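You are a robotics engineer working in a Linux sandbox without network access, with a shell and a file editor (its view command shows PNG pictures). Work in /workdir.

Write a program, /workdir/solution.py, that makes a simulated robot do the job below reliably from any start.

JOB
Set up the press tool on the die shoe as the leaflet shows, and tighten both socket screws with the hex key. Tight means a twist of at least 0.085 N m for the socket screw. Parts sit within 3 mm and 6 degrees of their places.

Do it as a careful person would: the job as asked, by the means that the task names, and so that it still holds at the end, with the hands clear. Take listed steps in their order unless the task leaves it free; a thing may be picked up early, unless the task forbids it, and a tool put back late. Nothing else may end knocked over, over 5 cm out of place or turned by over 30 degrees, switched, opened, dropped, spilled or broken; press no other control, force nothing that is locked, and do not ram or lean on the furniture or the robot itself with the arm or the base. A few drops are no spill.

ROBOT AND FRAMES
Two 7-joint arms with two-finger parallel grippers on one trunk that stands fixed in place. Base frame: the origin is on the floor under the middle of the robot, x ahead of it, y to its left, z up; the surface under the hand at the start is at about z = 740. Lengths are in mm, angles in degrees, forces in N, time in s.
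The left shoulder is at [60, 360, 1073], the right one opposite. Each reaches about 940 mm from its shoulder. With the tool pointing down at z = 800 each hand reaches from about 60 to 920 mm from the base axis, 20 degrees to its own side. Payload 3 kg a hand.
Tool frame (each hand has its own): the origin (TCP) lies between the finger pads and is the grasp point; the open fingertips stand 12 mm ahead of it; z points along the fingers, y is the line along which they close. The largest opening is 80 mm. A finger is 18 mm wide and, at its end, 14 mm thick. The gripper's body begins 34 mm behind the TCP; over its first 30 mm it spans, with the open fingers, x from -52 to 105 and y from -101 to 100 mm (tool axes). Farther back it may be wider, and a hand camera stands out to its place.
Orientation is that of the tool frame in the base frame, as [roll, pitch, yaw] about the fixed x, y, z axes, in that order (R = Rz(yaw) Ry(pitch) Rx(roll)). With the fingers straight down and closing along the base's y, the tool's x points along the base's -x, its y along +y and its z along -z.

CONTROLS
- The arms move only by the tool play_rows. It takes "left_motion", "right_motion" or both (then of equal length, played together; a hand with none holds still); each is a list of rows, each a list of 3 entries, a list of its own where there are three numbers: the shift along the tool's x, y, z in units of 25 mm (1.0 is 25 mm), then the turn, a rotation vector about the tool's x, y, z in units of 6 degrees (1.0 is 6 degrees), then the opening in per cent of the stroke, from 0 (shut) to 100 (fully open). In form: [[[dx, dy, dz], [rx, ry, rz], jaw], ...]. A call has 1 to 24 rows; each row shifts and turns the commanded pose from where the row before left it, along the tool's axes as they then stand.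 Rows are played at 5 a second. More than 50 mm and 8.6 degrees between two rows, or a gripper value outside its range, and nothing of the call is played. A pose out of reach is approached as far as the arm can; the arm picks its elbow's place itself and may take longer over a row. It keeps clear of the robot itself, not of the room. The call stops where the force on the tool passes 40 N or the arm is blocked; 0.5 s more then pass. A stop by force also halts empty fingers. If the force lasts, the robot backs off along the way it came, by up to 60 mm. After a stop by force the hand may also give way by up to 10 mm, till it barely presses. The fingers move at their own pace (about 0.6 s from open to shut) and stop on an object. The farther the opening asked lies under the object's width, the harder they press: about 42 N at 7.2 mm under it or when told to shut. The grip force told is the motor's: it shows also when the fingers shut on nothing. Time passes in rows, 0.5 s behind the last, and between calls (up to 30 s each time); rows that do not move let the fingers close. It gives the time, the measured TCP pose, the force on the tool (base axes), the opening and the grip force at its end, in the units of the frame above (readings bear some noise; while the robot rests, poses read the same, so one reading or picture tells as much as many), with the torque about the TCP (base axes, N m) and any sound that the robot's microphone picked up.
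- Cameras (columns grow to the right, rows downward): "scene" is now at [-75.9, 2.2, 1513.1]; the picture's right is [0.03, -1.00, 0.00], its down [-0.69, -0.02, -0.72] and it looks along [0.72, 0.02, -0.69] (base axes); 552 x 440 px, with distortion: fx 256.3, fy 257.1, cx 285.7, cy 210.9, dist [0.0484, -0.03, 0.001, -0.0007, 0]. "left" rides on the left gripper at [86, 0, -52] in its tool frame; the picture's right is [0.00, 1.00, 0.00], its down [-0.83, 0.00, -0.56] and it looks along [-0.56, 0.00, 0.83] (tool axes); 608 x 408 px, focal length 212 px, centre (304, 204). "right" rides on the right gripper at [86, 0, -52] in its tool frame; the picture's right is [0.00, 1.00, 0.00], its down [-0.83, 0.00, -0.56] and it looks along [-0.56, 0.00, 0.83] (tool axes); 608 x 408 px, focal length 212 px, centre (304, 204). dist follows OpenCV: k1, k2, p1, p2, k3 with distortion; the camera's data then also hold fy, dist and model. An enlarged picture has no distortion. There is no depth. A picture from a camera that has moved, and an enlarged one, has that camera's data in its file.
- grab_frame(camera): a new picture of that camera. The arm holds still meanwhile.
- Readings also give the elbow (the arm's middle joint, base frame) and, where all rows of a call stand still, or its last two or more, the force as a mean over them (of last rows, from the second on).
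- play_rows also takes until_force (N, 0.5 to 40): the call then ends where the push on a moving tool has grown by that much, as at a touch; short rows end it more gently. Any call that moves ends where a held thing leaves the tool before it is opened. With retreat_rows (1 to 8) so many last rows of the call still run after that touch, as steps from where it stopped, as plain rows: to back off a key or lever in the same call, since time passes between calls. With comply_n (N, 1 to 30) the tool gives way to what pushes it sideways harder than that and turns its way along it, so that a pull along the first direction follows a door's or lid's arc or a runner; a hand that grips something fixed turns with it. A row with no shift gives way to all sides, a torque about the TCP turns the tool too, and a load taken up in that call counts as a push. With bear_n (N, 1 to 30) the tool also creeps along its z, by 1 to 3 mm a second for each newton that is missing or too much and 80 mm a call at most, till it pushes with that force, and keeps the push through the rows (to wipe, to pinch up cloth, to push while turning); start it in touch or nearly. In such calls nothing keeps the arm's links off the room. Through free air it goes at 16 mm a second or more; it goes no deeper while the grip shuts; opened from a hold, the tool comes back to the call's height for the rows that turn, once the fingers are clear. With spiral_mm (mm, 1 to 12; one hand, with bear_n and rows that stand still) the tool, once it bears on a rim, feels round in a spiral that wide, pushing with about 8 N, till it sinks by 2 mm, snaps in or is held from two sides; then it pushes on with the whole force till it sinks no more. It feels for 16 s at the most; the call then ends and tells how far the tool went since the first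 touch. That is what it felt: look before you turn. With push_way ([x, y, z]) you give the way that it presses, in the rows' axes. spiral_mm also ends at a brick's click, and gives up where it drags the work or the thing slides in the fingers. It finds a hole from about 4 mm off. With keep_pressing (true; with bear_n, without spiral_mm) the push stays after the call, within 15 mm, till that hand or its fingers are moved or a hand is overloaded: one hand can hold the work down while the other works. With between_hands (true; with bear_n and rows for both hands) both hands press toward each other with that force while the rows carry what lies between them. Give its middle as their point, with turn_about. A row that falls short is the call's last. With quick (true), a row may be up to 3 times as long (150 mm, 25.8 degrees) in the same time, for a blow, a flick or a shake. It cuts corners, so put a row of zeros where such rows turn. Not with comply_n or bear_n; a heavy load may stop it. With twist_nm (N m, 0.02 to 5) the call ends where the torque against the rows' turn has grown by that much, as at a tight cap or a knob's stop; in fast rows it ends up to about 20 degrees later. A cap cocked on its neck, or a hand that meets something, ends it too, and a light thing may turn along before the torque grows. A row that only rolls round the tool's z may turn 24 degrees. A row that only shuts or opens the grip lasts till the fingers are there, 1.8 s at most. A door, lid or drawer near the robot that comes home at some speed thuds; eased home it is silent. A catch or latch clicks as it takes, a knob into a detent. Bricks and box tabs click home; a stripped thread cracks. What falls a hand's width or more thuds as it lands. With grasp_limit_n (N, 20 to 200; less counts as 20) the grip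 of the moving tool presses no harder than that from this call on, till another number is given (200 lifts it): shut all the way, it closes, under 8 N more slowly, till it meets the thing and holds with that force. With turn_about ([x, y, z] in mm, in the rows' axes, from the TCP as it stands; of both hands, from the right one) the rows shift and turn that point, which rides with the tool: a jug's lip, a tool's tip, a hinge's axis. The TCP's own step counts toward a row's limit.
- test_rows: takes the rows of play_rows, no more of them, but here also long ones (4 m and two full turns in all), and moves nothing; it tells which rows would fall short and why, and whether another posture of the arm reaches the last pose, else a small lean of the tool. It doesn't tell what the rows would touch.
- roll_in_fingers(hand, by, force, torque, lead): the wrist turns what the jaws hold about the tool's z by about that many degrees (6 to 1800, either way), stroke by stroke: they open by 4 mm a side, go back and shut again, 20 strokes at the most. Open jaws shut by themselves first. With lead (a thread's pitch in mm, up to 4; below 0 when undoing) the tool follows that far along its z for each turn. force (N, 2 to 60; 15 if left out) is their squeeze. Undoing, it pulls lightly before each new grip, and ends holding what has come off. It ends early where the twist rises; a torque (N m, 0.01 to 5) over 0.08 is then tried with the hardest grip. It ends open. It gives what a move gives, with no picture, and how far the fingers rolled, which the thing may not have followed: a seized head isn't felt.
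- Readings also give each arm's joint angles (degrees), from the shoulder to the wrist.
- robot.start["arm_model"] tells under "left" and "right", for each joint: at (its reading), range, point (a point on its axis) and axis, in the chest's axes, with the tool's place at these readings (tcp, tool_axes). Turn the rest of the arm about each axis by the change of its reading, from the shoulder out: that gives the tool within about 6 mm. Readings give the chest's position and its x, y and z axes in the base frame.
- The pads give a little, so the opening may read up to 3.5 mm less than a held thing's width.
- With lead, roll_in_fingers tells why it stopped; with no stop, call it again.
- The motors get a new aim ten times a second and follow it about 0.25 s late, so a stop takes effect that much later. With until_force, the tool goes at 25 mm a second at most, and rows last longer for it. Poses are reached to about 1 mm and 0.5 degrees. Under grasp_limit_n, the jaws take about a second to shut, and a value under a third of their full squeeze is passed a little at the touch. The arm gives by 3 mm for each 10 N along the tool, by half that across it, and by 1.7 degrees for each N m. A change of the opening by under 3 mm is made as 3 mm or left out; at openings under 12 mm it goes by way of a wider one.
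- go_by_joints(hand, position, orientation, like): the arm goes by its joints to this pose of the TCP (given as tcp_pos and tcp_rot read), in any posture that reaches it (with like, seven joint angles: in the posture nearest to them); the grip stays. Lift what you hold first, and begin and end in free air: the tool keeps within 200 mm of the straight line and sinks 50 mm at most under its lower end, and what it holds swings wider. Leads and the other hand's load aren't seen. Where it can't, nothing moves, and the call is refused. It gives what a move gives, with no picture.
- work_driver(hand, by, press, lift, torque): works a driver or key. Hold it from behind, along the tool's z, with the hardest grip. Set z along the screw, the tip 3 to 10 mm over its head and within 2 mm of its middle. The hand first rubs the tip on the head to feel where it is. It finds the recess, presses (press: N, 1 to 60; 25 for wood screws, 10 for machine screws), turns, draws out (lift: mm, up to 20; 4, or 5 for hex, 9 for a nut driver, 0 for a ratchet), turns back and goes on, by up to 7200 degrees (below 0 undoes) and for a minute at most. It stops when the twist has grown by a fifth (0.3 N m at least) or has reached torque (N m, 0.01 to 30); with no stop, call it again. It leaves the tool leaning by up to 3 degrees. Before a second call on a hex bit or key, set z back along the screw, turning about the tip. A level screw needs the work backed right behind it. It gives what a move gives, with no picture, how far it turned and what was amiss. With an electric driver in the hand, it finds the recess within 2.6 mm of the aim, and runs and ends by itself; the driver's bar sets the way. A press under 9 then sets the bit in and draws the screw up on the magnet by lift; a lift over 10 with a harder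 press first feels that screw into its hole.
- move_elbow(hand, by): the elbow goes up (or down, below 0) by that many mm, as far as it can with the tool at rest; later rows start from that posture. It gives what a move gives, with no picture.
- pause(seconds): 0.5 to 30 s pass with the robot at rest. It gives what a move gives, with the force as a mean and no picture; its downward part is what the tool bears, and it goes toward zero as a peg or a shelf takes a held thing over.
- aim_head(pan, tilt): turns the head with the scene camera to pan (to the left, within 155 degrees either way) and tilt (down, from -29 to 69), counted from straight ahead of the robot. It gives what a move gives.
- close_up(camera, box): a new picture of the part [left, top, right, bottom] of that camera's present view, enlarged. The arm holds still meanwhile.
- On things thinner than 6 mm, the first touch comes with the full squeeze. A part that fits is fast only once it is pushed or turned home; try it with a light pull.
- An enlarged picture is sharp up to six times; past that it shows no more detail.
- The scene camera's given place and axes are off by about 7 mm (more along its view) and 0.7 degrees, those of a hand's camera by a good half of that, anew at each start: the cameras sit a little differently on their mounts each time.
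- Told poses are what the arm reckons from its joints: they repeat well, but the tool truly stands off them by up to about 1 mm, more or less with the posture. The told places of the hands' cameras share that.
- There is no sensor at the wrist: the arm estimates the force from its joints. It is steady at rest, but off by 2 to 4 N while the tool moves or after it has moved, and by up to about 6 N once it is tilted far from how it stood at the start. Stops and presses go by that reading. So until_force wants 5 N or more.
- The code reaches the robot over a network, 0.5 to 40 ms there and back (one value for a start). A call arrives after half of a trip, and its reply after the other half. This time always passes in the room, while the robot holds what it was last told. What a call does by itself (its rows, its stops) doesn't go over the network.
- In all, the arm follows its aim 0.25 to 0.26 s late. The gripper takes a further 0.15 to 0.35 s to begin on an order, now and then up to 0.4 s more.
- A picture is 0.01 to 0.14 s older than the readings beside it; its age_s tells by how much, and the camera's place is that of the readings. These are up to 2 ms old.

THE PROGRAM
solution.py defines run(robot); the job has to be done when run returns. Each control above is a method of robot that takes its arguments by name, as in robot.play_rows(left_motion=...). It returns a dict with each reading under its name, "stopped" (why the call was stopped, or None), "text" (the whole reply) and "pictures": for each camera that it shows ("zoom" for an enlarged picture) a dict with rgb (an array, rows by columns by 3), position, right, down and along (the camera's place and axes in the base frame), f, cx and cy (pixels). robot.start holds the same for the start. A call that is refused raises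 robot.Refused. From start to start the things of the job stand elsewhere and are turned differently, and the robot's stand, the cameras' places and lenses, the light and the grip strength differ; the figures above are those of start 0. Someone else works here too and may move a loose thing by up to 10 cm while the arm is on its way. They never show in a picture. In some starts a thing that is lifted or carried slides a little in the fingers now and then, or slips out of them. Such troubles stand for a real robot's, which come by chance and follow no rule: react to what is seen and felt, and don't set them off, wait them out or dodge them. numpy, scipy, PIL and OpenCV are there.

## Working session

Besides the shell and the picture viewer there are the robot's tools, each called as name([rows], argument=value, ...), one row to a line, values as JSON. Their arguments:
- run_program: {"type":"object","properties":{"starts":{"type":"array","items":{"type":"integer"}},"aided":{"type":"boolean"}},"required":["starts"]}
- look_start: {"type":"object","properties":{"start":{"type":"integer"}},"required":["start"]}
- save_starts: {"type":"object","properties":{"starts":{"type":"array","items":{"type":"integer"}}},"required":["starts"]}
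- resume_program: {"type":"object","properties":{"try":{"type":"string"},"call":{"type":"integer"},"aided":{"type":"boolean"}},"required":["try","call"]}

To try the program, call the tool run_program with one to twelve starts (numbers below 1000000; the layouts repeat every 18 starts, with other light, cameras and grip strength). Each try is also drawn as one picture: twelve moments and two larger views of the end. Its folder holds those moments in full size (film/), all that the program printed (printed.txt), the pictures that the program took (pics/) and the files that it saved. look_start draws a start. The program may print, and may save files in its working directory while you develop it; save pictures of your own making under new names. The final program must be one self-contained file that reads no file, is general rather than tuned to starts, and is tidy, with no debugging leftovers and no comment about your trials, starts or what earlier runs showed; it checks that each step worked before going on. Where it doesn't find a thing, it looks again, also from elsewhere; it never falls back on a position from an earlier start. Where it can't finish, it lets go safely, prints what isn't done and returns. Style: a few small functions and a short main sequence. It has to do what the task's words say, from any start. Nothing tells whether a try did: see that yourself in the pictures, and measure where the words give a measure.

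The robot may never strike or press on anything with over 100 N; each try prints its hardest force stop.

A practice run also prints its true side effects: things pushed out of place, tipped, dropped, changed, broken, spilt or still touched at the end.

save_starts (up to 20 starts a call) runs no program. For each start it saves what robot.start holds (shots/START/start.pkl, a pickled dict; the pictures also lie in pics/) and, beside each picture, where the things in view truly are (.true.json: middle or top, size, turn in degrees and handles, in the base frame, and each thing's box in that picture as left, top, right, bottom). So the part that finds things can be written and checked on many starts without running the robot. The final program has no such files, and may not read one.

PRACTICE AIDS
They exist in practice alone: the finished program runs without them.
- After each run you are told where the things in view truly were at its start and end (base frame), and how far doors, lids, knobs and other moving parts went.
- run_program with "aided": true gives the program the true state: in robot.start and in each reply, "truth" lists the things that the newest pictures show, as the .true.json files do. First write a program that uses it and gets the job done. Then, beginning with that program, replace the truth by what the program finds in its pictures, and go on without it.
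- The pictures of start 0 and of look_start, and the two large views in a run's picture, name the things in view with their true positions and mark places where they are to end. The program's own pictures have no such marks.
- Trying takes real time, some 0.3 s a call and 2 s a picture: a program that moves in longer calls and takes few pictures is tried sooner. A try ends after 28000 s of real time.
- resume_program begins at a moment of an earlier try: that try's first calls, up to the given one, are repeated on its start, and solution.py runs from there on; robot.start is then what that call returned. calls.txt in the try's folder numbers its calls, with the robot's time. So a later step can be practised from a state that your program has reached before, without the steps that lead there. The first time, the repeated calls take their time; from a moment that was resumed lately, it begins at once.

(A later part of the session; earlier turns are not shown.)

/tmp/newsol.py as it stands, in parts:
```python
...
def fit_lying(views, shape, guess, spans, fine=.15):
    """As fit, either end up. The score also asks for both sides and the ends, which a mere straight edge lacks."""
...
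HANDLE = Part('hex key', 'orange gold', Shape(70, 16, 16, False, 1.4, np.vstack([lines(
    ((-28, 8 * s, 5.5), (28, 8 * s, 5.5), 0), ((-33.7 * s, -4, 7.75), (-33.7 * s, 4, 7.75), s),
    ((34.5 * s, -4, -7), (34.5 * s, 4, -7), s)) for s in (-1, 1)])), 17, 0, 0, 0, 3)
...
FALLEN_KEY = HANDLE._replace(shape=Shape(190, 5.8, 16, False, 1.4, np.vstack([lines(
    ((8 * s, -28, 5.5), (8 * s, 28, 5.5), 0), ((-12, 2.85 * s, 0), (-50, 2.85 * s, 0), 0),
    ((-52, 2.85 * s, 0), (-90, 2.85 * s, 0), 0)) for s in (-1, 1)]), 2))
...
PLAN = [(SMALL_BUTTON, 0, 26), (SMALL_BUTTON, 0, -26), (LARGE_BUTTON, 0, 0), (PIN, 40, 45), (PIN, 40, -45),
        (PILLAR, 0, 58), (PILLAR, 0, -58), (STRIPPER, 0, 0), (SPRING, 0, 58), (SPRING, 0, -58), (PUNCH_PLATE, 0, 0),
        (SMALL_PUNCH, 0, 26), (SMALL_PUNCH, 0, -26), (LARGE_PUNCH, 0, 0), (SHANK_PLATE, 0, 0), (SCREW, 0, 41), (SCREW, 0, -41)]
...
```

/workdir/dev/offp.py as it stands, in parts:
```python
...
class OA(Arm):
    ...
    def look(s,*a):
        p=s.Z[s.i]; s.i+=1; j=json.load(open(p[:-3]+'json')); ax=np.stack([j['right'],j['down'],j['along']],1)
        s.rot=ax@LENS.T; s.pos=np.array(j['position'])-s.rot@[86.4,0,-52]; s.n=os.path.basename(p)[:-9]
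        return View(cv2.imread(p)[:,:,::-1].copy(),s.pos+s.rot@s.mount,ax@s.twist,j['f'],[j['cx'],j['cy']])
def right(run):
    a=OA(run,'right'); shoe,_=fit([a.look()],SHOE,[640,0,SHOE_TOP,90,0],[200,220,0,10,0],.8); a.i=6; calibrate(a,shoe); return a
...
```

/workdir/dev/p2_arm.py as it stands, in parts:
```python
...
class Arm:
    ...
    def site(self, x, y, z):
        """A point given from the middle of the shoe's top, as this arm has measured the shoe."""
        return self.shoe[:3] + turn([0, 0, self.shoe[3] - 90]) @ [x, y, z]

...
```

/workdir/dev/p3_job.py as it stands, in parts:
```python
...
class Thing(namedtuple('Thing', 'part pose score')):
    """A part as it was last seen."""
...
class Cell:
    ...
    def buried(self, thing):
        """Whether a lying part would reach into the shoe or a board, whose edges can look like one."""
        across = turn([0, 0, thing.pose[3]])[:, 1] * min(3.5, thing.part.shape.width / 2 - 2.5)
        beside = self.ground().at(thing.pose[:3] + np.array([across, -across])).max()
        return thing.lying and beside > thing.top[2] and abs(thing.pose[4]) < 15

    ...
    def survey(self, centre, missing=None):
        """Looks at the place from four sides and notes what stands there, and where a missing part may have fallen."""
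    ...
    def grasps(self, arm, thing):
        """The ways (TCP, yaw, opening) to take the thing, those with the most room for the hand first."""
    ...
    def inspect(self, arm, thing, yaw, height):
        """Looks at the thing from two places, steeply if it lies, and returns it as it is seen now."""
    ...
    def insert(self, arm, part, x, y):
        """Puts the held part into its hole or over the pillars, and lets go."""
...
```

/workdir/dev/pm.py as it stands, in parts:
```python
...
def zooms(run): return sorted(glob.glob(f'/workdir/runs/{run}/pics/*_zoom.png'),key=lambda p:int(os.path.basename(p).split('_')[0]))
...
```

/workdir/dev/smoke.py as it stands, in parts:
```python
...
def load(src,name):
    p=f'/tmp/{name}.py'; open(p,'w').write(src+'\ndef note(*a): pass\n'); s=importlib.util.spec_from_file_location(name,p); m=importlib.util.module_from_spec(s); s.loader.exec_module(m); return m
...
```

```bash
cd /workdir && cat dev/p1_eye.py; cat dev/offp.py; cat /tmp/kt.py; cat dev/pm.py
```

```text
"""Sets up the press tool on the die shoe in the leaflet's order and tightens its screws with the hex key.

Lengths are in mm, angles in degrees. A pose is (x, y, z of a thing's middle, yaw, pitch of its long axis).
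"""
from collections import namedtuple
from contextlib import contextmanager, suppress
from itertools import product

import cv2
import numpy as np
from scipy import ndimage
from scipy.optimize import least_squares
from scipy.spatial.transform import Rotation

UP = np.array([0., 0., 1.])
BENCH = 740.
BOARD, SHOE_TOP = BENCH + 26, BENCH + 28    # the tops of the parts board and of the die shoe
CLEAR = BENCH + 142                         # with the TCP this high, the hand passes over everything
SOCKET = 4.6                                # how deep the key goes into a screw head
SURE, LIKELY = .28, .2                      # the least score of a thing that is really there, and of one worth a try
# Colours against the picture's median: log red/green, log blue/green, log green.
TINTS = {'wood': (0, 0, 0), 'shade': (0, 0, -.5), 'steel': (-.13, .23, .1), 'black': (-.1, .2, -1.1),
         'blue': (-.41, .58, -.2), 'gold': (0, -.55, .25), 'orange': (.25, -.32, 0), 'red': (.69, .15, -.55)}


class Trouble(Exception):
    """A step went wrong and can be tried again."""


class Failure(Exception):
    """The job can't be finished."""


def turn(vector):
    return Rotation.from_rotvec(vector, degrees=True).as_matrix()


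def down(yaw=0., tilt=0.):
    """The tool's axes with the fingers down and the camera toward -x, tilted camera down, then yawed."""
    return turn([0, 0, yaw]) @ turn([0, -tilt, 0]) @ np.diag([-1., 1., -1.])


def axis_of(pose):
    yaw, pitch = np.radians(pose[..., 3]), np.radians(pose[..., 4])
    return np.stack([np.cos(pitch) * np.cos(yaw), np.cos(pitch) * np.sin(yaw), np.sin(pitch)], -1)


# ---- Outlines: rows of edge point (along, across, facing), its tangent, and the end from which it shows (0: any)

Shape = namedtuple('Shape', 'length width height round grain edges slope', defaults=[0])    # slope: its pitch when it lies flat


def columns(*values):
    return np.stack(np.broadcast_arrays(*values), 1).astype(np.float32)


def circle(radius):
    angles = np.linspace(0, 2 * np.pi, int(2 * radius) * 2 + 4, endpoint=False) + .1
    return radius * np.cos(angles), radius * np.sin(angles), -np.sin(angles), np.cos(angles)


def turned(profile, bore=0):
    """A round part from its profile of (depth under the top, radius)."""
    length, edges = profile[-1][0], []
    for (d0, r0), (d1, r1) in zip(profile, profile[1:]):
        depths = np.arange(d0 + .75, d1, max(1.5, length / 40))
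        radii = np.interp(depths, [d0, d1], [r0, r1])
        edges += [columns(length / 2 - depths, side * radii, 0, 1, side * (r0 - r1) / (d1 - d0), 0, 0)
                  for side in (-1, 1) if d1 - d0 > 1.5]
    rims = {depth: max(r for d, r in profile if d == depth) for depth, _ in profile}
    for depth, radius, outer in [(d, r, True) for d, r in rims.items()] + [(0, bore, False), (length, bore, False)]:
        y, z, ty, tz = circle(radius)
        rim = columns(length / 2 - depth, y, z, 0, ty, tz, np.where((z > 0) & outer, 0, 1 if depth < 2 else -1))
        edges.append(rim[(radius > 0) & ((z > 0) | (depth < 2) | (depth == length))])
    return Shape(length, 2 * max(rims.values()), length, True, 1.4, np.vstack(edges), 85 * (rims[0] - rims[length]) / length)


def dowel(radius, length, face, chamfer, bore=0):
    """A round part that is chamfered alike at both ends. A slender chamfer shows no rim where it begins."""
    shape = turned([(0, face), (chamfer, radius), (length - chamfer, radius), (length, face)], bore)
    return shape._replace(edges=shape.edges[(shape.edges[:, 3] != 0) | (abs(shape.edges[:, 0]) > length / 2 - 1.5)])


def lines(*ends):
    """Straight edges, each given as its two ends and the end of the thing from which it shows."""
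    edges = []
    for a, b, end in ends:
        way = np.subtract(b, a)
        edges.append(columns(*np.linspace(a, b, max(14, int(abs(way).max() / 6))).T, *way / np.linalg.norm(way), end))
    return np.vstack(edges)


def plate(length, width, height, holes, middle=0):
    """The top face of a plate with holes at (along, across, radius). Its own middle may lie off the line across = 0."""
    x, y, z = length / 2, width / 2, height / 2
    edges = [lines(((5 - x, s * y, z), (x - 5, s * y, z), 0), ((s * x, 5 - y, z), (s * x, y - 5, z), 0)) for s in (-1, 1)]
    edges = [edge + np.float32([0, middle, 0, 0, 0, 0, 0]) for edge in edges]
    for along, across, radius in holes:
        x, y, tx, ty = circle(radius)
        edges.append(columns(along + x, across + y, z, tx, ty, 0, 0))
    return Shape(length, width, height, False, 3., np.vstack(edges))


def ring(radius):
    """The rim of a hole."""
    x, y, tx, ty = circle(2 * radius)
    return Shape(2 * radius, 2 * radius, 0, False, .7, columns(x / 2, y / 2, 0, tx, ty, 0, 0))


def above(shape, depth):
    """What shows of an upright round part that stands so deep in a hole."""
    return shape._replace(edges=shape.edges[shape.edges[:, 0] > depth - shape.length / 2])


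# ---- Seeing

class View:
    """A picture with its camera."""

    def __init__(self, rgb, pos, axes, f, centre):
        self.rgb, self.pos, self.axes, self.f, self.centre, self.cache = rgb, pos, axes, f, np.array(centre), {}

    def project(self, points):
        q = (np.asarray(points) - self.pos) @ self.axes
        return self.centre + self.f * q[..., :2] / np.maximum(q[..., 2:], 1.)

    def edges(self, shrink):
        """Each pixel's edge direction as a doubled angle, weighted by how clear the edge is, and a layer of ones."""
        if shrink not in self.cache:
            image = np.log(self.rgb + 20., dtype=np.float32)
            image = cv2.resize(image, None, fx=1 / shrink, fy=1 / shrink, interpolation=cv2.INTER_AREA)
            image = cv2.GaussianBlur(image, (0, 0), .8)
            slope = (cv2.Sobel(image, -1, 1, 0) + 1j * cv2.Sobel(image, -1, 0, 1)) / 8
            field = (slope ** 2).sum(2) / (ndimage.maximum_filter((abs(slope) ** 2).sum(2), 3) + .04 ** 2)
            self.cache[shrink] = np.dstack([field.real, field.imag, np.ones(field.shape)]).astype(np.float32)
        return self.cache[shrink]

    def mask(self, tints):
        """The pixels that have one of the tints, and a layer of ones."""
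        if 'labels' not in self.cache:
            image = (cv2.GaussianBlur(self.rgb, (0, 0), .8) + 8.) / (np.median(self.rgb, (0, 1)) + 8.)
            red, green, blue = np.log(image, dtype=np.float32).transpose(2, 0, 1)
            gaps = [(red - green - r) ** 2 + (blue - green - b) ** 2 + .09 * (green - g) ** 2 for r, b, g in TINTS.values()]
            self.cache['labels'] = np.argmin(gaps, 0)
        mask = np.isin(self.cache['labels'], [list(TINTS).index(tint) for tint in tints.split()])
        return np.dstack([mask, np.ones(mask.shape)]).astype(np.float32)


def lookup(image, pixels):
    return cv2.remap(image, (pixels - .5).astype(np.float32), None, cv2.INTER_LINEAR)


def score(views, shape, poses, grain):
    """How well the outline lies on the pictures' edges at each of the poses, from 0 to 1."""
    if len(poses) > 2000:
        return np.concatenate([score(views, shape, poses[i:i + 2000], grain) for i in range(0, len(poses), 2000)])
    total = seen = wanted = 0
    along, edges = axis_of(poses), shape.edges[::int(np.ceil(grain))]
    for view in views:
        eye = view.pos - poses[:, :3]
        across = np.cross(eye if shape.round else UP, along)
        across /= np.linalg.norm(across, axis=1, keepdims=True) + 1e-9
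        frame = (np.stack([along, across, np.cross(along, across)], 1) @ view.axes).astype(np.float32)
        points = edges[:, :3] @ frame - (eye @ view.axes).astype(np.float32)[:, None]
        tangents = edges[:, 3:6] @ frame
        rays = points[..., :2] / np.maximum(points[..., 2:], 1)
        tx, ty = (tangents[..., i] - rays[..., i] * tangents[..., 2] for i in (0, 1))
        shrink = 2 ** max(0, round(2 * np.log2(grain * view.f / np.linalg.norm(eye, axis=1).mean())) / 2)
        field = lookup(view.edges(shrink), (rays * view.f + view.centre) / shrink)
        match = (field[..., 0] * (ty * ty - tx * tx) - field[..., 1] * 2 * tx * ty) / (tx * tx + ty * ty + 1e-9)
        shown = edges[:, 6] * (eye * along).sum(1, keepdims=True) >= 0
        total, seen, wanted = total + (match * shown).sum(1), seen + (field[..., 2] * shown).sum(1), wanted + shown.sum(1)
    return total / np.maximum(seen, .6 * wanted)


def fit(views, shape, guess, spans, fine=.15):
    """The best pose within the spans round a guess, searched from coarse to fine, and its score."""
    random = np.random.default_rng(0)
    spans = np.array(spans, float)
    per_mm = np.r_[1, 1, 1, [115 / shape.length] * 2] * (spans > 0)
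    count = int(np.clip(np.prod(2 * spans[spans > 0] / per_mm[spans > 0] / shape.grain + 1), 200, 100000))
    poses = guess + random.uniform(-1, 1, (count, 5)) * spans
    for step in np.geomspace(shape.grain, fine / 4, 10):
        scores = score(views, shape, poses, max(step, fine))
        best = poses[np.argsort(-scores)[:12]]
        poses = np.vstack([best, np.repeat(best, 4 * np.count_nonzero(spans), 0)])
        poses[12:] += random.normal(0, .7 * step, poses[12:].shape) * per_mm
    return best[0], scores.max()


def fit_lying(views, shape, guess, spans, fine=.15):
    """As fit, either end up. The score also asks for both sides and the ends, which a mere straight edge lacks."""
    guesses = guess, guess * [1, 1, 1, 1, -1] + [0, 0, 0, 180, 2 * shape.slope]
    pose, match = max((fit(views, shape, guess, spans, fine) for guess in guesses), key=lambda result: result[1])
    if not shape.round:
        return pose, match
    side = np.sign(shape.edges[:, 1]) * shape.edges[:, 3]
    weakest = min(score(views, shape._replace(edges=shape.edges[side == s]), pose[None], 2 * fine)[0] for s in (-1, 0, 1))
    return pose, .6 * (match + weakest)


def fit_leaning(views, shape, foot):
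    """As fit_lying, for a round part that leans any way with its foot near the point."""
    raised = shape._replace(edges=shape.edges + np.float32([shape.length / 2, 0, 0, 0, 0, 0, 0]))
    pose, _ = fit(views, raised, np.r_[foot, 0, 55], [3, 3, 2, 180, 30], .4)
    return fit_lying(views, shape, pose + np.r_[axis_of(pose) * shape.length / 2, 0, 0], [1, 1, 1, 2, 2], .4)


def tinted(views, tints, points):
    """The share of the views that show one of the tints at each point of a grid."""
    hits = sum(lookup(view.mask(tints), view.project(points)) for view in views)
    return hits[..., 0] / np.maximum(hits[..., 1], 2)


class Ground:
    """How high things stand on the bench, from blocks given as (x, y, top, yaw, length, width)."""

    def __init__(self, blocks):
        self.heights = np.full((1600, 1600), BENCH, np.float32)
        for x, y, top, yaw, length, width in sorted(blocks, key=lambda block: block[2]):
            cv2.fillConvexPoly(self.heights, np.int32(cv2.boxPoints(((x, y + 800), (length, width), yaw))), top)

    def at(self, points, heights=None):
        column, row = ((points[..., i] + 800 * i).astype(int).clip(0, 1599) for i in (0, 1))
        return (self.heights if heights is None else heights)[row, column]

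    def around(self, centre, half, step):
        """A grid of points on the ground."""
        grid = np.dstack(np.meshgrid(*(np.arange(c - h, c + h, step) for c, h in zip(centre, half))))
        return np.dstack([grid, self.at(grid)])

    def propped(self, feet, yaw, length, steepest):
        """The poses of a straight line that has its lower end at one of the feet and rests on what lies in its way."""
        reach = np.linspace(1, length - 3, 24)
        rises = self.at(feet[:, None] + np.outer(reach, turn([0, 0, yaw])[:, 0])) - feet[:, 2:]
        poses = columns(*feet.T, yaw, np.degrees(np.minimum(np.arctan2(rises, reach), np.arccos(reach / length)).max(1)))
        poses[:, :3] += axis_of(poses) * length / 2
        return poses[(poses[:, 2] > self.at(poses) + 2) & (poses[:, 4] < steepest)]

    def route(self, start, goal, radius, shoe):
        """The corners of the way round the shoe on which a load of that radius hangs least high over the ground."""
        random = np.random.default_rng(0)
        corners = np.tile(np.linspace(start, goal, 4), (900, 1, 1))
        corners[:, 1:3] += random.uniform(-90, 90, (900, 2, 3)) * random.random((900, 1, 1))
        corners[:, 1:3, 0] = corners[:, 1:3, 0].clip(goal[0] - 30, max(start[0], goal[0] + 60))
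        points = np.linspace(corners[:, :-1], corners[:, 1:], 25, axis=2)
        falls = self.at(points, ndimage.maximum_filter(self.heights, int(2 * radius))) - self.at(points) + 12
        falls += 100 * (abs(points[..., :2] - shoe[:2]) < (75, 145)).all(-1)
        return corners[(falls.mean(2) * np.linalg.norm(np.diff(corners[..., :2], axis=1), axis=2)).sum(1).argmin()]


def search(views, tints, shape, ground, area, pitch, lift):
    """The best few poses, with their scores, at the places that have about the right colour, so far over the ground."""
    step, height = shape.grain, shape.width if shape.round and not pitch else shape.height
    grid, yaws = ground.around(*area, step), np.arange(0, 1 if pitch else 180, step * 115 / shape.length)
    places = grid[ndimage.gaussian_filter(tinted(views, tints, grid + (lift + height) * UP), shape.width / step / 4) > .12]
    places = places[places[:, 2] == BOARD] if lift else places
    poses = [columns(*(places + lift * UP).T, yaw, pitch) for yaw in yaws]
    if not pitch and not lift:
        poses += [ground.propped(places, yaw, shape.length, 78 if shape.round else 30) for yaw in np.r_[yaws, yaws + 180]]
    poses = np.vstack(poses)
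    poses[:, :3] += axis_of(poses + [0, 0, 0, 0, 90 - pitch]) * height / 2
    scores, found = score(views, shape, poses, step) if len(poses) else [], []
    while len(found) < 4 and len(poses):
        guess = poses[scores.argmax()]
        refine, spans = (fit, [2, 2, 2, 0, 0]) if pitch else (fit_lying, [2, 2, 1.5 * step, 3, 3])
        found.append(refine(views, shape, guess, spans, .4))
        apart = np.linalg.norm(poses[:, :2] - guess[:2], axis=1) > max(shape.width, 0 if pitch else shape.length / 2)
        poses, scores = poses[apart], scores[apart]
    return found


# ---- The parts. hold: how much of the top the fingers take; sunk: how deep it stands in its holder; mouth and foot:
# the heights over the shoe where its foot meets its guide and where it ends; hole: that guide's radius

class Part(namedtuple('Part', 'name tints shape hold sunk mouth foot hole')):
    __eq__, __hash__ = object.__eq__, object.__hash__


SMALL_BUTTON = Part('small die button', 'steel black', dowel(8.5, 24, 7.3, 1.25, 4.1), 7.5, 0, 0, -14, 8.7)
LARGE_BUTTON = Part('large die button', 'steel black', dowel(11, 24, 9.8, 1.25, 6.6), 7.5, 0, 0, -14, 11.2)
PIN = Part('gauge pin', 'black', dowel(4, 38, 3, 1.9), 12, 21, 0, -14, 4.2)
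PILLAR = Part('guide pillar', 'steel', dowel(6, 110, 4.2, 3.3), 18, 21, 0, -23, 6.15)
SPRING = Part('die spring', 'blue', turned([(0, 10.5), (29.7, 10.5)], 7.4), 9, 0, 87, 15, 0)
SMALL_PUNCH = Part('small punch', 'gold', turned([(0, 6.5), (9, 6.5), (9, 4), (52, 4)]), 8, 21, 55.4, 11.7, 4.3)
LARGE_PUNCH = Part('large punch', 'gold', turned([(0, 9), (9, 9), (9, 6.3), (52, 6.3)]), 8, 21, 55.4, 11.7, 6.8)
SCREW = Part('socket screw', 'black', turned([(0, 4.85), (6, 4.85), (6, 3), (30, 3)], 2.7), 7, 15, 71, 53, 3.3)
GUIDE_HOLES = [(58, 0, 6.8), (-58, 0, 6.8)]
PUNCH_HOLES = [(26, 0, 4.3), (0, 0, 6.8), (-26, 0, 4.3)]
THREADS = [(41, 0, 2.7), (-41, 0, 2.7)]
STRIPPER = Part('stripper plate', 'gold', plate(148, 44, 5, GUIDE_HOLES + PUNCH_HOLES), 7, 0, 87, 10, 0)
PUNCH_PLATE = Part('punch plate', 'steel', plate(148, 44, 10, GUIDE_HOLES + PUNCH_HOLES + THREADS), 12, 0, 87, 45.4, 0)
SHANK_PLATE = Part('shank plate', 'red', plate(148, 44, 7, GUIDE_HOLES + [(41, 0, 3.3), (-41, 0, 3.3)]), 9, 0, 87, 64.4, 0)
BUTTONS = SMALL_BUTTON, LARGE_BUTTON
PUNCHES = SMALL_PUNCH, LARGE_PUNCH
PLATES = STRIPPER, PUNCH_PLATE, SHANK_PLATE
HANDLE = Part('hex key', 'orange gold', Shape(70, 16, 16, False, 1.4, np.vstack([lines(
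    ((-28, 8 * s, 5.5), (28, 8 * s, 5.5), 0), ((-33.7 * s, -4, 7.75), (-33.7 * s, 4, 7.75), s),
    ((34.5 * s, -4, -7), (34.5 * s, 4, -7), s)) for s in (-1, 1)])), 17, 0, 0, 0, 3)
# The key when it lies on its side, from the middle of its handle along its shaft.
FALLEN_KEY = HANDLE._replace(shape=Shape(190, 5.8, 16, False, 1.4, np.vstack([lines(
    ((8 * s, -28, 5.5), (8 * s, 28, 5.5), 0), ((-12, 2.85 * s, 0), (-50, 2.85 * s, 0), 0),
    ((-52, 2.85 * s, 0), (-90, 2.85 * s, 0), 0)) for s in (-1, 1)]), 2))
# The held key from its tip: the end of the shaft, and the far edge of the handle, which tells how low it hangs.
KEY_TIP = Shape(95, 5.8, 95, True, .6, np.vstack([lines(
    ((0, 0, 1.3), (0, 1.3 * s, 1.3), 0), ((0, 1.5 * s, 0), (2, 2.85 * s, 0), 0), ((2, 2.85 * s, 0), (12, 2.85 * s, 0), 0),
    ((102.75, 0, -33.7), (102.75, 4 * s, -33.7), 0)) for s in (-1, 1)]))
SHOE_HOLES = np.array([(58, 0, 6.15), (26, 0, 8.7), (0, 0, 11.2), (-26, 0, 8.7), (-58, 0, 6.15), (45, -40, 4.2), (-45, -40, 4.2)])
SHOE = plate(200, 98, 0, SHOE_HOLES, -5)
# What is fixed, as (x, y, top, length along y, width): the shoe, the two boards, the plates' rests and the shoe's bolts.
FIXED = [(5, 0, SHOE_TOP, 201, 98), (-38, -250, BOARD, 220, 294), (-38, 240, BENCH + 12, 178, 246),
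         *((x, 240, BENCH + 22, 110, 26) for x in (-120, -35, 50)),
         *((x, y, SHOE_TOP + 5.5, 12, 12) for x in (-33, 43) for y in (-90, 90))]
# The room behind them in which the leaflet may stand; it leans back by 30 degrees.
LEAFLET = [(foot + 100 + .58 * height, y, BENCH + height + 5, length, 200)
           for foot, y, length in ((80, 90, 450), (130, -225, 180)) for height in range(0, 260, 10)]
ANGLES = [half + angle for half in (0, 180) for angle in (0, -15, 15, -30, 30, -45, 45, 90)]    # of the fingers to a lying part
TAPS = np.array([(0, 0), (1, 0), (-1, 0), (0, .8), (0, -.8), (2, 0), (-2, 0), (1.2, .9), (-1.2, -.9), (1.2, -.9), (-1.2, .9)])
PLAN = [(SMALL_BUTTON, 0, 26), (SMALL_BUTTON, 0, -26), (LARGE_BUTTON, 0, 0), (PIN, 40, 45), (PIN, 40, -45),
        (PILLAR, 0, 58), (PILLAR, 0, -58), (STRIPPER, 0, 0), (SPRING, 0, 58), (SPRING, 0, -58), (PUNCH_PLATE, 0, 0),
        (SMALL_PUNCH, 0, 26), (SMALL_PUNCH, 0, -26), (LARGE_PUNCH, 0, 0), (SHANK_PLATE, 0, 0), (SCREW, 0, 41), (SCREW, 0, -41)]
import sys,json,os,cv2,numpy as np; sys.path.insert(0,'/workdir/dev'); sys.path.insert(0,'/workdir/dev/bak/c12')
from pm import zooms
import solution as S
from solution import *
np.set_printoptions(precision=1,suppress=True)
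LENS=np.array([[0., 1., 0.], [-.8266, 0., -.5628], [-.5628, 0., .8266]]).T
class OA(Arm):
    def __init__(s,run,side):
        s.Z=zooms(run); s.i=0; s.side=side; s.sign=1 if side=='left' else -1; s.mount,s.twist=np.array([86.4,0,-52]),np.eye(3); s.tip=np.zeros(3)
    def move(s,*a,**k): pass
    def look(s,*a):
        p=s.Z[s.i]; s.i+=1; j=json.load(open(p[:-3]+'json')); ax=np.stack([j['right'],j['down'],j['along']],1)
        s.rot=ax@LENS.T; s.pos=np.array(j['position'])-s.rot@[86.4,0,-52]; s.n=os.path.basename(p)[:-9]
        return View(cv2.imread(p)[:,:,::-1].copy(),s.pos+s.rot@s.mount,ax@s.twist,j['f'],[j['cx'],j['cy']])
def right(run):
    a=OA(run,'right'); shoe,_=fit([a.look()],SHOE,[640,0,SHOE_TOP,90,0],[200,220,0,10,0],.8); a.i=6; calibrate(a,shoe); return a
if __name__=='__main__':
    a=right(sys.argv[1]); print(a.mount,a.shoe); a.i=int(sys.argv[2]); a.tip=np.array([0,0,95.])
    while a.i<int(sys.argv[3]):
        v=a.look(); p,m=fit(a.in_hand(v),KEY_TIP,np.r_[down()@a.tip,0,90],[14,2,5,0,0]); p2,m2=fit(a.in_hand(v),KEY_TIP,np.r_[0,0,-95,0,90],[25,3,12,0,0])
        if m>.5: a.tip=down()@p[:3]*[0,1,1]
        H=[fit([v],above(SCREW.shape,24.5),np.r_[a.site(0,y,65),0,90],[.5,.5,6,0,0]) for y in (41,-41)]
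        print(a.n,'tcp z %.1f'%(a.pos[2]-768),'tip',down()@p[:3],'%.2f'%m,'free',down()@p2[:3],'%.2f'%m2,'tip world',a.pos+a.rot@down()@p2[:3]-a.site(0,0,0))
import sys; sys.path.insert(0,'/workdir/dev')
from offp import *
E=KEY_TIP.edges; parts=[E[:,0]>50,(E[:,0]<2),(E[:,0]>=2)&(E[:,0]<50)]
def ps(v,p): return np.array([score(v,KEY_TIP._replace(edges=E[m]),p[None],.15)[0] for m in parts])
for st in sys.argv[1:]:
    a=right('055_start'+st); out=[]; P=[]; a.tip=np.array([0,0,97.])
    for i,p in enumerate(a.Z):
        j=json.load(open(p[:-3]+'json'))
        if not(375<j['f']<392 and i>100) or st=='305' and i>180: continue
        a.i=i; v=a.in_hand(a.look()); p,m=fit(v,KEY_TIP,np.r_[down()@a.tip,0,90],[14,2,5,0,0]); t=down()@p[:3]
        if m>.5: a.tip=t*[0,1,1]
        out.append('%.0f/%.0f'%(t[0],t[2])+('?' if m<=.5 else '')); P.append(np.r_[t[1],m,ps(v,p)])
        if abs(t[0])>5 and st=='305': out[-1]+=str((ps(v,p)*100).astype(int))
    P=np.array(P); print(st,len(out),' '.join(out),'\n   y,score,edge,end,sides min',(P.min(0)*100).astype(int),'max',(P.max(0)*100).astype(int))
# pm.py out cols w run:idx ... (idx = position in the sorted zoom list, negative from the end)
import sys,glob,cv2,numpy as np,os
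def zooms(run): return sorted(glob.glob(f'/workdir/runs/{run}/pics/*_zoom.png'),key=lambda p:int(os.path.basename(p).split('_')[0]))
if __name__=='__main__':
    out,cols,w=sys.argv[1],int(sys.argv[2]),int(sys.argv[3]); ims=[]
    for a in sys.argv[4:]:
        run,i=a.split(':'); p=zooms(run)[int(i)]; im=cv2.rotate(cv2.imread(p),cv2.ROTATE_180); s=min(w/im.shape[1],w*1.2/im.shape[0]); im=cv2.resize(im,None,fx=s,fy=s,interpolation=cv2.INTER_AREA)
        cv2.putText(im,run[9:]+' '+os.path.basename(p)[:-9],(2,14),0,.5,(0,255,255),1); ims.append(im)
    h=max(i.shape[0] for i in ims); M=np.zeros((h*-(-len(ims)//cols),w*cols,3),np.uint8)
    for k,im in enumerate(ims): M[k//cols*h:k//cols*h+im.shape[0],k%cols*w:k%cols*w+im.shape[1]]=im
    cv2.imwrite(out,M)
```

```bash
cd /workdir && python3 - <<'E'
import sys,json; sys.path.insert(0,'dev')
from pm import zooms
for st in ['305','300','302','316']:
    Z=zooms('055_start'+st)
    print(st,len(Z),[ (i,round(json.load(open(p[:-3]+'json'))['f'])) for i,p in enumerate(Z)][-32:] if st!='305' else [ (i,round(json.load(open(p[:-3]+'json'))['f'])) for i,p in enumerate(Z)][130:185])
E
```

```text
305 777 [(130, 641), (131, 636), (132, 636), (133, 641), (134, 1273), (135, 1254), (136, 308), (137, 325), (138, 308), (139, 325), (140, 995), (141, 995), (142, 307), (143, 325), (144, 308), (145, 325), (146, 1082), (147, 1082), (148, 1082), (149, 1068), (150, 627), (151, 623), (152, 1202), (153, 1202), (154, 308), (155, 324), (156, 308), (157, 325), (158, 1442), (159, 1018), (160, 682), (161, 676), (162, 1254), (163, 1273), (164, 551), (165, 518), (166, 383), (167, 385), (168, 381), (169, 383), (170, 383), (171, 383), (172, 381), (173, 383), (174, 383), (175, 381), (176, 383), (177, 383), (178, 383), (179, 383), (180, 383), (181, 383), (182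, 383), (183, 383), (184, 383)]
300 175 [(143, 1311), (144, 1311), (145, 585), (146, 548), (147, 406), (148, 406), (149, 406), (150, 406), (151, 402), (152, 401), (153, 401), (154, 401), (155, 401), (156, 401), (157, 401), (158, 401), (159, 401), (160, 406), (161, 406), (162, 406), (163, 406), (164, 401), (165, 401), (166, 401), (167, 406), (168, 406), (169, 406), (170, 401), (171, 406), (172, 444), (173, 546), (174, 554)]
302 203 [(171, 1096), (172, 753), (173, 753), (174, 1352), (175, 1352), (176, 605), (177, 562), (178, 424), (179, 416), (180, 416), (181, 416), (182, 418), (183, 418), (184, 418), (185, 424), (186, 424), (187, 426), (188, 424), (189, 424), (190, 426), (191, 416), (192, 416), (193, 418), (194, 424), (195, 424), (196, 424), (197, 416), (198, 424), (199, 416), (200, 460), (201, 573), (202, 566)]
316 185 [(153, 892), (154, 698), (155, 704), (156, 1273), (157, 1273), (158, 573), (159, 538), (160, 406), (161, 406), (162, 406), (163, 406), (164, 406), (165, 406), (166, 397), (167, 397), (168, 397), (169, 397), (170, 397), (171, 397), (172, 397), (173, 397), (174, 406), (175, 406), (176, 406), (177, 406), (178, 397), (179, 395), (180, 406), (181, 395), (182, 428), (183, 537), (184, 540)]
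```

```bash
cd /workdir && python3 dev/pm.py /tmp/m.png 4 400 055_start305:166 055_start305:168 055_start305:170 055_start305:173 055_start305:176 055_start300:150 055_start302:185 055_start316:170 && python3 dev/offp.py 055_start305 166 186
```

```text
[ 82.6   4.  -51.5] [737.7  71.2 768.   90.5]
918 tcp z 195.9 tip [-0.7  0.4 96.9] 0.61 free [-0.7  0.4 96.9] 0.61 tip world [ -1.4 -40.6  99. ]
927 tcp z 196.1 tip [-0.6  0.2 97.1] 0.58 free [-0.6  0.2 97.1] 0.58 tip world [ -0.5 -40.9  99. ]
937 tcp z 196.8 tip [ 1.6  0.3 95.8] 0.60 free [-0.3  0.3 96.6] 0.60 tip world [ -0.4  41.7 100.6]
947 tcp z 195.8 tip [ 0.2  0.3 96.4] 0.61 free [ 0.1  0.3 96.4] 0.61 tip world [-0.3 42.1 99.9]
956 tcp z 195.3 tip [13.   2.  91.6] 0.59 free [15.6  2.2 86.1] 0.59 tip world [ 14.5  46.7 111.2]
966 tcp z 190.9 tip [13.6  4.  86.7] 0.45 free [-0.6  0.7 96.6] 0.55 tip world [ 0.5 43.8 94.7]
974 tcp z 190.8 tip [12.4  2.3 86.8] 0.62 free [14.   2.3 83.5] 0.62 tip world [ 13.   45.6 109. ]
984 tcp z 186.7 tip [10.   4.4 88.3] 0.54 free [12.3  4.5 83.9] 0.54 tip world [ 11.9  44.7 104.1]
997 tcp z 187.1 tip [12.7  5.1 84. ] 0.54 free [-1.4  0.3 96.3] 0.50 tip world [-2.2 43.3 91.1]
1009 tcp z 182.6 tip [12.8  4.8 80. ] 0.57 free [-2.   0.3 96.8] 0.44 tip world [-2.3 44.2 86.1]
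1019 tcp z 183.2 tip [13.7  4.7 77. ] 0.56 free [-1.8  0.3 96.2] 0.50 tip world [-1.2 44.7 87.2]
1032 tcp z 184.8 tip [14.   5.1 79. ] 0.51 free [-2.5  0.3 96.5] 0.45 tip world [-2.4 43.8 88.6]
1044 tcp z 188.3 tip [12.3  6.  84. ] 0.55 free [-2.1  0.3 95.9] 0.56 tip world [-1.8 44.9 92.7]
1056 tcp z 186.8 tip [12.5  6.4 85.3] 0.57 free [-2.7  0.4 95.8] 0.61 tip world [-3.3 44.4 91.1]
1068 tcp z 184.7 tip [ 8.7  6.8 88.4] 0.54 free [-3.4  0.6 96.4] 0.58 tip world [-2.8 44.8 88.5]
1081 tcp z 179.5 tip [10.1  6.  82.9] 0.53 free [-3.5  0.3 96.4] 0.45 tip world [-2.7 44.5 83.2]
1093 tcp z 182.0 tip [13.1  5.9 79. ] 0.53 free [-3.8  0.4 96.3] 0.53 tip world [-3.6 45.3 85.8]
1105 tcp z 179.0 tip [12.8  6.1 77. ] 0.59 free [-3.7  0.4 95.7] 0.48 tip world [-3.  44.6 83.4]
1121 tcp z 176.4 tip [13.4  6.  73.1] 0.53 free [-4.8  0.3 96.2] 0.51 tip world [-3.1 45.1 80.1]
1134 tcp z 175.6 tip [12.   5.1 73.6] 0.43 free [-1.6  0.4 92.4] 0.45 tip world [ 0.  46.6 83.5]
```

View /tmp/m.png

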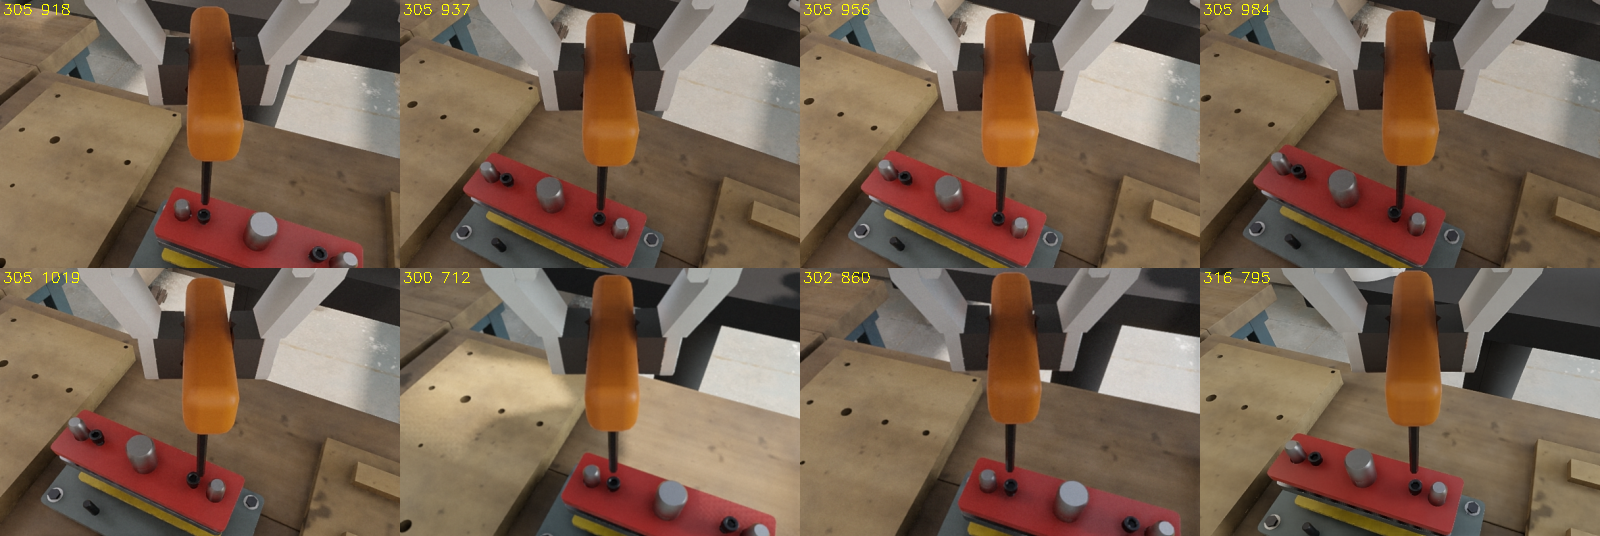

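```bash
cd /workdir && grep -c "hex key" runs/0{4,5}*/printed.txt | grep -v ":0"; ls runs/055_start305 runs/055_start305/film; python3 - <<'E'
import sys,json,os; sys.path.insert(0,'dev')
from pm import zooms
Z=zooms('055_start305')
print([(i,os.path.basename(p)[:-9],round(json.load(open(p[:-3]+'json'))['f'])) for i,p in enumerate(Z)][185:225])
E
sed -n 1,12p runs/055_start305/printed.txt
```

```text
runs/040_start0/printed.txt:10
runs/041_start7/printed.txt:2
runs/042_start7/printed.txt:2
runs/047_start100/printed.txt:1
runs/047_start101/printed.txt:1
runs/047_start102/printed.txt:1
runs/047_start103/printed.txt:1
runs/047_start104/printed.txt:1
runs/047_start105/printed.txt:1
runs/047_start106/printed.txt:1
runs/047_start107/printed.txt:1
runs/047_start108/printed.txt:1
runs/047_start109/printed.txt:1
runs/047_start110/printed.txt:1
runs/047_start111/printed.txt:1
runs/055_start305/printed.txt:28
runs/055_start305:
calls.txt
film
film.png
pics
printed.txt
solution.py

runs/055_start305/film:
00_0s.png
01_128s.png
02_259s.png
03_634s.png
04_969s.png
05_1473s.png
06_2018s.png
07_2935s.png
08_3429s.png
09_4231s.png
10_4951s.png
11_6083s.png
[(185, '1134', 383), (186, '1146', 383), (187, '1156', 383), (188, '1171', 381), (189, '1182', 385), (190, '1192', 383), (191, '1207', 381), (192, '1218', 383), (193, '1233', 381), (194, '1245', 383), (195, '1259', 383), (196, '1270', 381), (197, '1283', 383), (198, '1299', 383), (199, '1311', 328), (200, '1313', 325), (201, '1315', 306), (202, '1317', 290), (203, '1322', 235), (204, '1324', 232), (205, '1331', 300), (206, '1333', 320), (207, '1335', 296), (208, '1337', 319), (209, '1342', 306), (210, '1344', 325), (211, '1346', 307), (212, '1348', 327), (213, '1351', 306), (214, '1353', 324), (215, '1355', 307), (216, '1357', 324), (217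, '1360', 236), (218, '1362', 232), (219, '1369', 299), (220, '1371', 320), (221, '1373', 297), (222, '1375', 320), (223, '1378', 306), (224, '1380', 327)]
socket screw: the socket screw does not go in; looking again
hex key: it slipped out of the fingers; trying again
hex key: the fingers did not get the hex key; trying again
hex key: the fingers did not get the hex key; trying again
hex key: the fingers did not get the hex key; trying again
hex key: the fingers did not get the hex key; trying again
hex key: the fingers did not get the hex key; trying again
hex key: the fingers did not get the hex key; trying again
hex key: the fingers did not get the hex key; trying again
hex key: the fingers did not get the hex key; trying again
hex key: the fingers did not get the hex key; trying again
hex key: the fingers did not get the hex key; trying again
```

```bash
cd /workdir && python3 dev/pm.py /tmp/m.png 3 520 055_start305:199 055_start305:200 055_start305:201 055_start305:202 055_start305:203 055_start305:204; sed -n 1319,1332p runs/055_start305/calls.txt | cut -c1-220
```

```text
1319 2371.7 s close_up
1320 2375.2 s play_rows
1321 2375.3 s close_up
1322 2378.8 s play_rows
1323 2378.9 s close_up
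1324 2382.4 s play_rows
1325 2382.4 s close_up
1326 2398.5 s play_rows
1327 2403.5 s play_rows
1328 2403.5 s close_up
1329 2407.1 s play_rows
1330 2407.1 s close_up
1331 2410.6 s play_rows
1332 2410.7 s close_up
```

View /tmp/m.png

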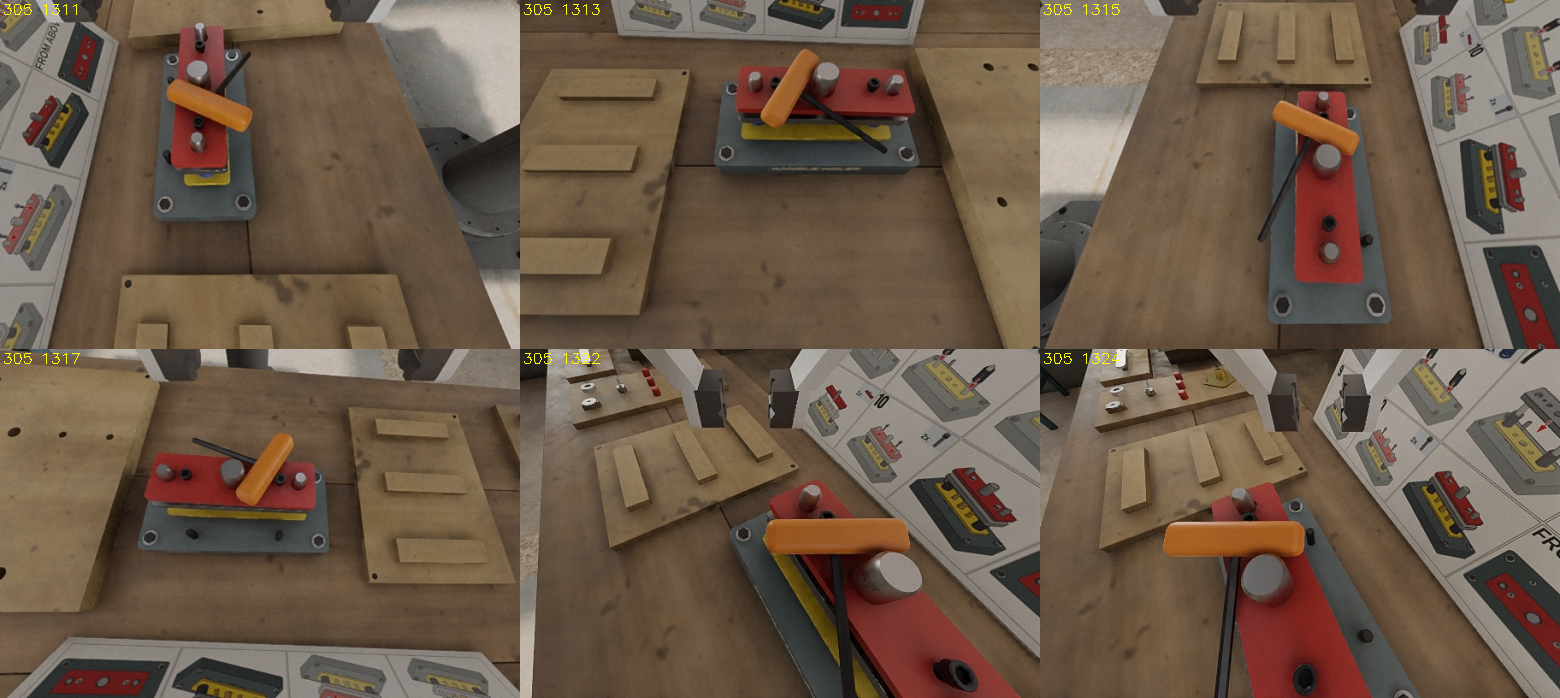

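```bash
cd /workdir && cat > /tmp/k5.py <<'E'
import sys; sys.path.insert(0,'/workdir/dev')
from offp import *
a=right('055_start305'); print(a.shoe)
class C(Cell):
    def __init__(s):
        s.left=s.right=s.busy=a; s.arms=(a,a); s.things=[]; s.mirages=[]; s.emptied=[]; s.first_views={}
        s.built=[Thing(p,np.r_[a.site(x,y,p.foot+p.shape.height/2),a.shoe[3],90*p.shape.round],1.) for p,x,y in PLAN]
    def use(s,arm): return a
a.travel=lambda *k,**kw: None; a.lower=lambda *k,**kw: 0
c=C()
a.i=15; c.first_views[a.shoe[1]]=[a.look() for _ in range(4)]
a.i=199; c.survey(a.site(0,41,0),HANDLE)
for t in c.things: print(t.part is FALLEN_KEY,t.pose,t.score)
t=[t for t in c.things if t.part is FALLEN_KEY][0]
a.i=203; V=[a.look(),a.look()]
sh=t.part.shape
print(fit_lying(V,sh,t.pose,[4,4,4,6,7]), fit_lying(V,sh,t.pose,[8,8,12,8,15]))
a.i=203; t2=c.inspect(a,t,0,900); print(t2.pose,t2.score,c.buried(t2))
print(c.grasps(a,t2)[:3])
E
python3 /tmp/k5.py
```

```text
[737.7  71.2 768.   90.5]
True [729.9  98.7 853.4 422.2  21.3] 0.32926976340157643
(array([725.1, 103.5, 859.4, 421.8,  16.9]), np.float64(0.5495319219669533)) (array([724.3, 103.7, 863.6, 423. ,  22.2]), np.float64(0.5996620242677301))
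[725.1 103.5 859.4 421.8  16.9] 0.5495319219669533 False
[(array([764.5, 176.9, 887.7]), np.float64(421.7811301562442), np.float64(19.8)), (array([764.5, 176.9, 887.7]), np.float64(421.7811301562442), np.float64(13.8)), (array([769. , 185.3, 887.7]), np.float64(421.7811301562442), np.float64(19.8))]
```

```bash
cd /workdir && cat dev/ed.py dev/t0.py dev/mk.sh dev/final.py; sed -n 1,80p dev/wrap.py
```

```text
def sub(path, a, b):
    s = open(path).read(); assert s.count(a) == 1, (path, a[:60], s.count(a)); open(path, 'w').write(s.replace(a, b))
def between(path, a, b, new):
    s = open(path).read(); i = s.index(a); j = s.index(b, i); open(path, 'w').write(s[:i] + new + s[j:])
P1, P2, P3 = 'dev/p1_eye.py', 'dev/p2_arm.py', 'dev/p3_job.py'
# ==== drop harness
import zlib
D = dict(left=0, n=None, rng=None, cap=10**9, name='')
_take, _play, _survey = Cell.take, Arm.play, Cell.survey
def take(c, arm, thing, grasps):
    _take(c, arm, thing, grasps)
    if D['left'] and D['n'] is None and not thing.lying: D['n'] = int(D['rng'].integers(3, 48))
def play(s, rows, **o):
    if G['calls'] > D['cap']: D['cap'] = 10**9; raise Failure('HARNESS cap')
    if s.held and D['n'] is not None and not o:
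        if len(rows) > D['n']:
            k, D['n'] = D['n'], None; D['left'] -= 1
            rows = (rows + [(0 * UP, 0 * UP)] * 3)[:k + 3]
            rows = [[list(np.divide(a, 25)), list(np.divide(b, 6)), 0 if i < k else min(100, (s.held + 12) / .8)] for i, (a, b) in enumerate(rows)][-24:]
            s.read(s.robot.play_rows(**{s.side + '_motion': rows})); note('DROP', s.point)
            s.held, s.tip = 0., np.zeros(3); raise Trouble('HARNESS drop')
        D['n'] -= len(rows)
    if not s.held: D['n'] = None
    return _play(s, rows, **o)
def survey(c, centre, fallen=None):
    n = len(G['views']); r = _survey(c, centre, fallen)
    if fallen: note('TRUTH', {(*t['centre'], t['yaw'], t['tilt']) for v in G['views'][n:] for t in v['truth'] if t['name'] == fallen.name})
    return r
Cell.take, Arm.play, Cell.survey = take, play, survey
def steps(c, drops, last=17):
    D['rng'] = np.random.default_rng(zlib.crc32(c.right.shoe.tobytes()) + SEED)
    for step in PLAN[len(c.built):last]:
        D['left'] = drops(step[0]); D['cap'] = G['calls'] + 70 + 220 * D['left']
        try: c.install(*step)
        except (Failure, Trouble) as e:
            print('FAILED', step[0].name, e); D['cap'] = 10**9; c.let_go(); c.lost = None
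            if step[0] in (PILLAR, SPRING, PUNCH_PLATE, SHANK_PLATE, SCREW): raise
            c.built.append(Thing(step[0], np.array([0, 0, 0, 0, 90.]), 0))
SEED = 0
#!/bin/bash
# mk.sh [test snippet]: builds the logging version
cd /workdir; cat dev/p1_eye.py dev/p2_arm.py dev/p3_job.py dev/wrap.py $1 > solution.py; python3 -c "import solution"
"""Builds the tidy solution.py: the three parts without the note() lines."""
import re, ast
src = ''.join(open(f'/workdir/dev/{p}').read() for p in ('p1_eye.py', 'p2_arm.py', 'p3_job.py'))
src = re.sub(r'(?m)^ *note\(.*\)\n', '', src)
assert 'note(' not in src
ast.parse(src)
open('/workdir/solution.py', 'w').write(src)
print(len(src.splitlines()), 'lines, widest', max(map(len, src.splitlines())))


# ==== dev wrapper
import pickle, contextlib, sys, time, traceback
np.set_printoptions(precision=2, suppress=True, linewidth=200)
G = dict(wall={}, t0=time.time(), calls=0, t=0, views=[], states={}, truth=[], last=None)
def note(*a): print('  ', G['calls'], *a, flush=True)
class Spy:
    def __init__(s, r): s.r = r; s.start = r.start; s.Refused = r.Refused
    def __getattr__(s, k):
        def f(**kw):
            t0 = time.time(); rep = getattr(s.r, k)(**kw); G['wall'][k] = G['wall'].get(k, 0) + time.time() - t0; G['calls'] += 1; G['t'] = rep.get('t', G['t']); G['last'] = rep
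            if k == 'close_up': G['truth'] = rep.get('truth', [])
            if rep.get('stopped') and not {'until_force', 'twist_nm'} & set(kw) or 'spiral_mm' in kw: note('STOP', str(rep['stopped'])[:150], rep['text'].split('head pan')[1].split('\n', 1)[1:] if 'spiral_mm' in kw else '')
            for side in 'left', 'right':
                q = rep.get(side + '_joint angles')
                if q and int(q[0] / 45) != G.get(side, 0): G[side] = int(q[0] / 45); note('q', side, q, rep[side + '_tcp_pos'])
            if 'out of reach' in rep.get('text', ''): note('SHORT', rep['text'].split('out of reach')[1][:150].split('\n')[0])
            return rep
        return f
_look = Arm.look
def look(s, *a):
    v = _look(s, *a); tag = sys._getframe(1).f_code.co_name
    G['views'].append(dict(rgb=cv2.imencode('.jpg', v.rgb, [1, 97, cv2.IMWRITE_JPEG_SAMPLING_FACTOR, cv2.IMWRITE_JPEG_SAMPLING_FACTOR_444])[1], pos=v.pos, axes=v.axes, f=v.f, centre=v.centre,
        tag='%d %s' % (G['calls'], tag), tp=s.pos, tR=s.rot, truth=G['truth'], tip=s.tip, side=s.side))
    if s.held and G['truth']:
        t = min(G['truth'], key=lambda t: np.linalg.norm(t['centre'] - s.pos)); note('TRUE in hand', t['name'], (s.rot.T @ (t['centre'] - s.pos)).round(1), t['tilt'], 'w', s.width)
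    return v
Arm.look = look
ALL = {p.name: p for p in list(globals().values())[::-1] if isinstance(p, Part)}
def snap(c):
    G['states'][G['calls']] = dict(arms=[{k: v for k, v in a.__dict__.items() if k != 'robot'} for a in c.arms],
        things=[(t.part.name, t.pose, t.score) for t in c.things], built=[(t.part.name, t.pose, t.score) for t in c.built])
def restore(robot, run, call, first=None):
    st = pickle.load(open('/workdir/runs/%s/log.pkl' % run, 'rb'))[-1]['states'][call]; c = Cell(robot); G['calls'] = call; G['last'] = robot.start
    for a, d in zip(c.arms, st['arms']): a.__dict__.update(d)
    c.things, c.built = ([Thing(ALL[n], p, s) for n, p, s in st[k]] for k in ('things', 'built'))
    V = [View(cv2.imdecode(d['rgb'], 1), d['pos'], d['axes'], d['f'], d['centre']) for d in pickle.load(open('/workdir/runs/%s/log.pkl' % (first or run), 'rb'))[:-1] if 'survey' in d['tag']]
    ys = (240, -235) if int((first or run)[:3]) < 44 else (240, 0, -235)
    c.first_views = {c.right.shoe[1] + y: V[4 * i:4 * i + 4] for i, y in enumerate(ys)}
    return c
def step(f):
    def g(c, *a):
        snap(c); print('==', G['calls'], 't', G['t'], a and (a[0].name, *a[1:]), flush=True); return f(c, *a)
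    return g
Cell.install, Cell.tighten = step(Cell.install), step(Cell.tighten)
job = run
def run(robot):
    with open('log.txt', 'w') as f, contextlib.redirect_stdout(f):
        try: job(Spy(robot))
        except Exception: traceback.print_exc(file=f)
        finally: print('END', G['calls'], G['t'], {k: int(v) for k, v in G['wall'].items()}, int(time.time() - G['t0'])); pickle.dump(G['views'] + [dict(states=G['states'])], open('log.pkl', 'wb'))
    print(''.join(l for l in open('log.txt') if l[0] not in ' =')[:1500], end='')
```

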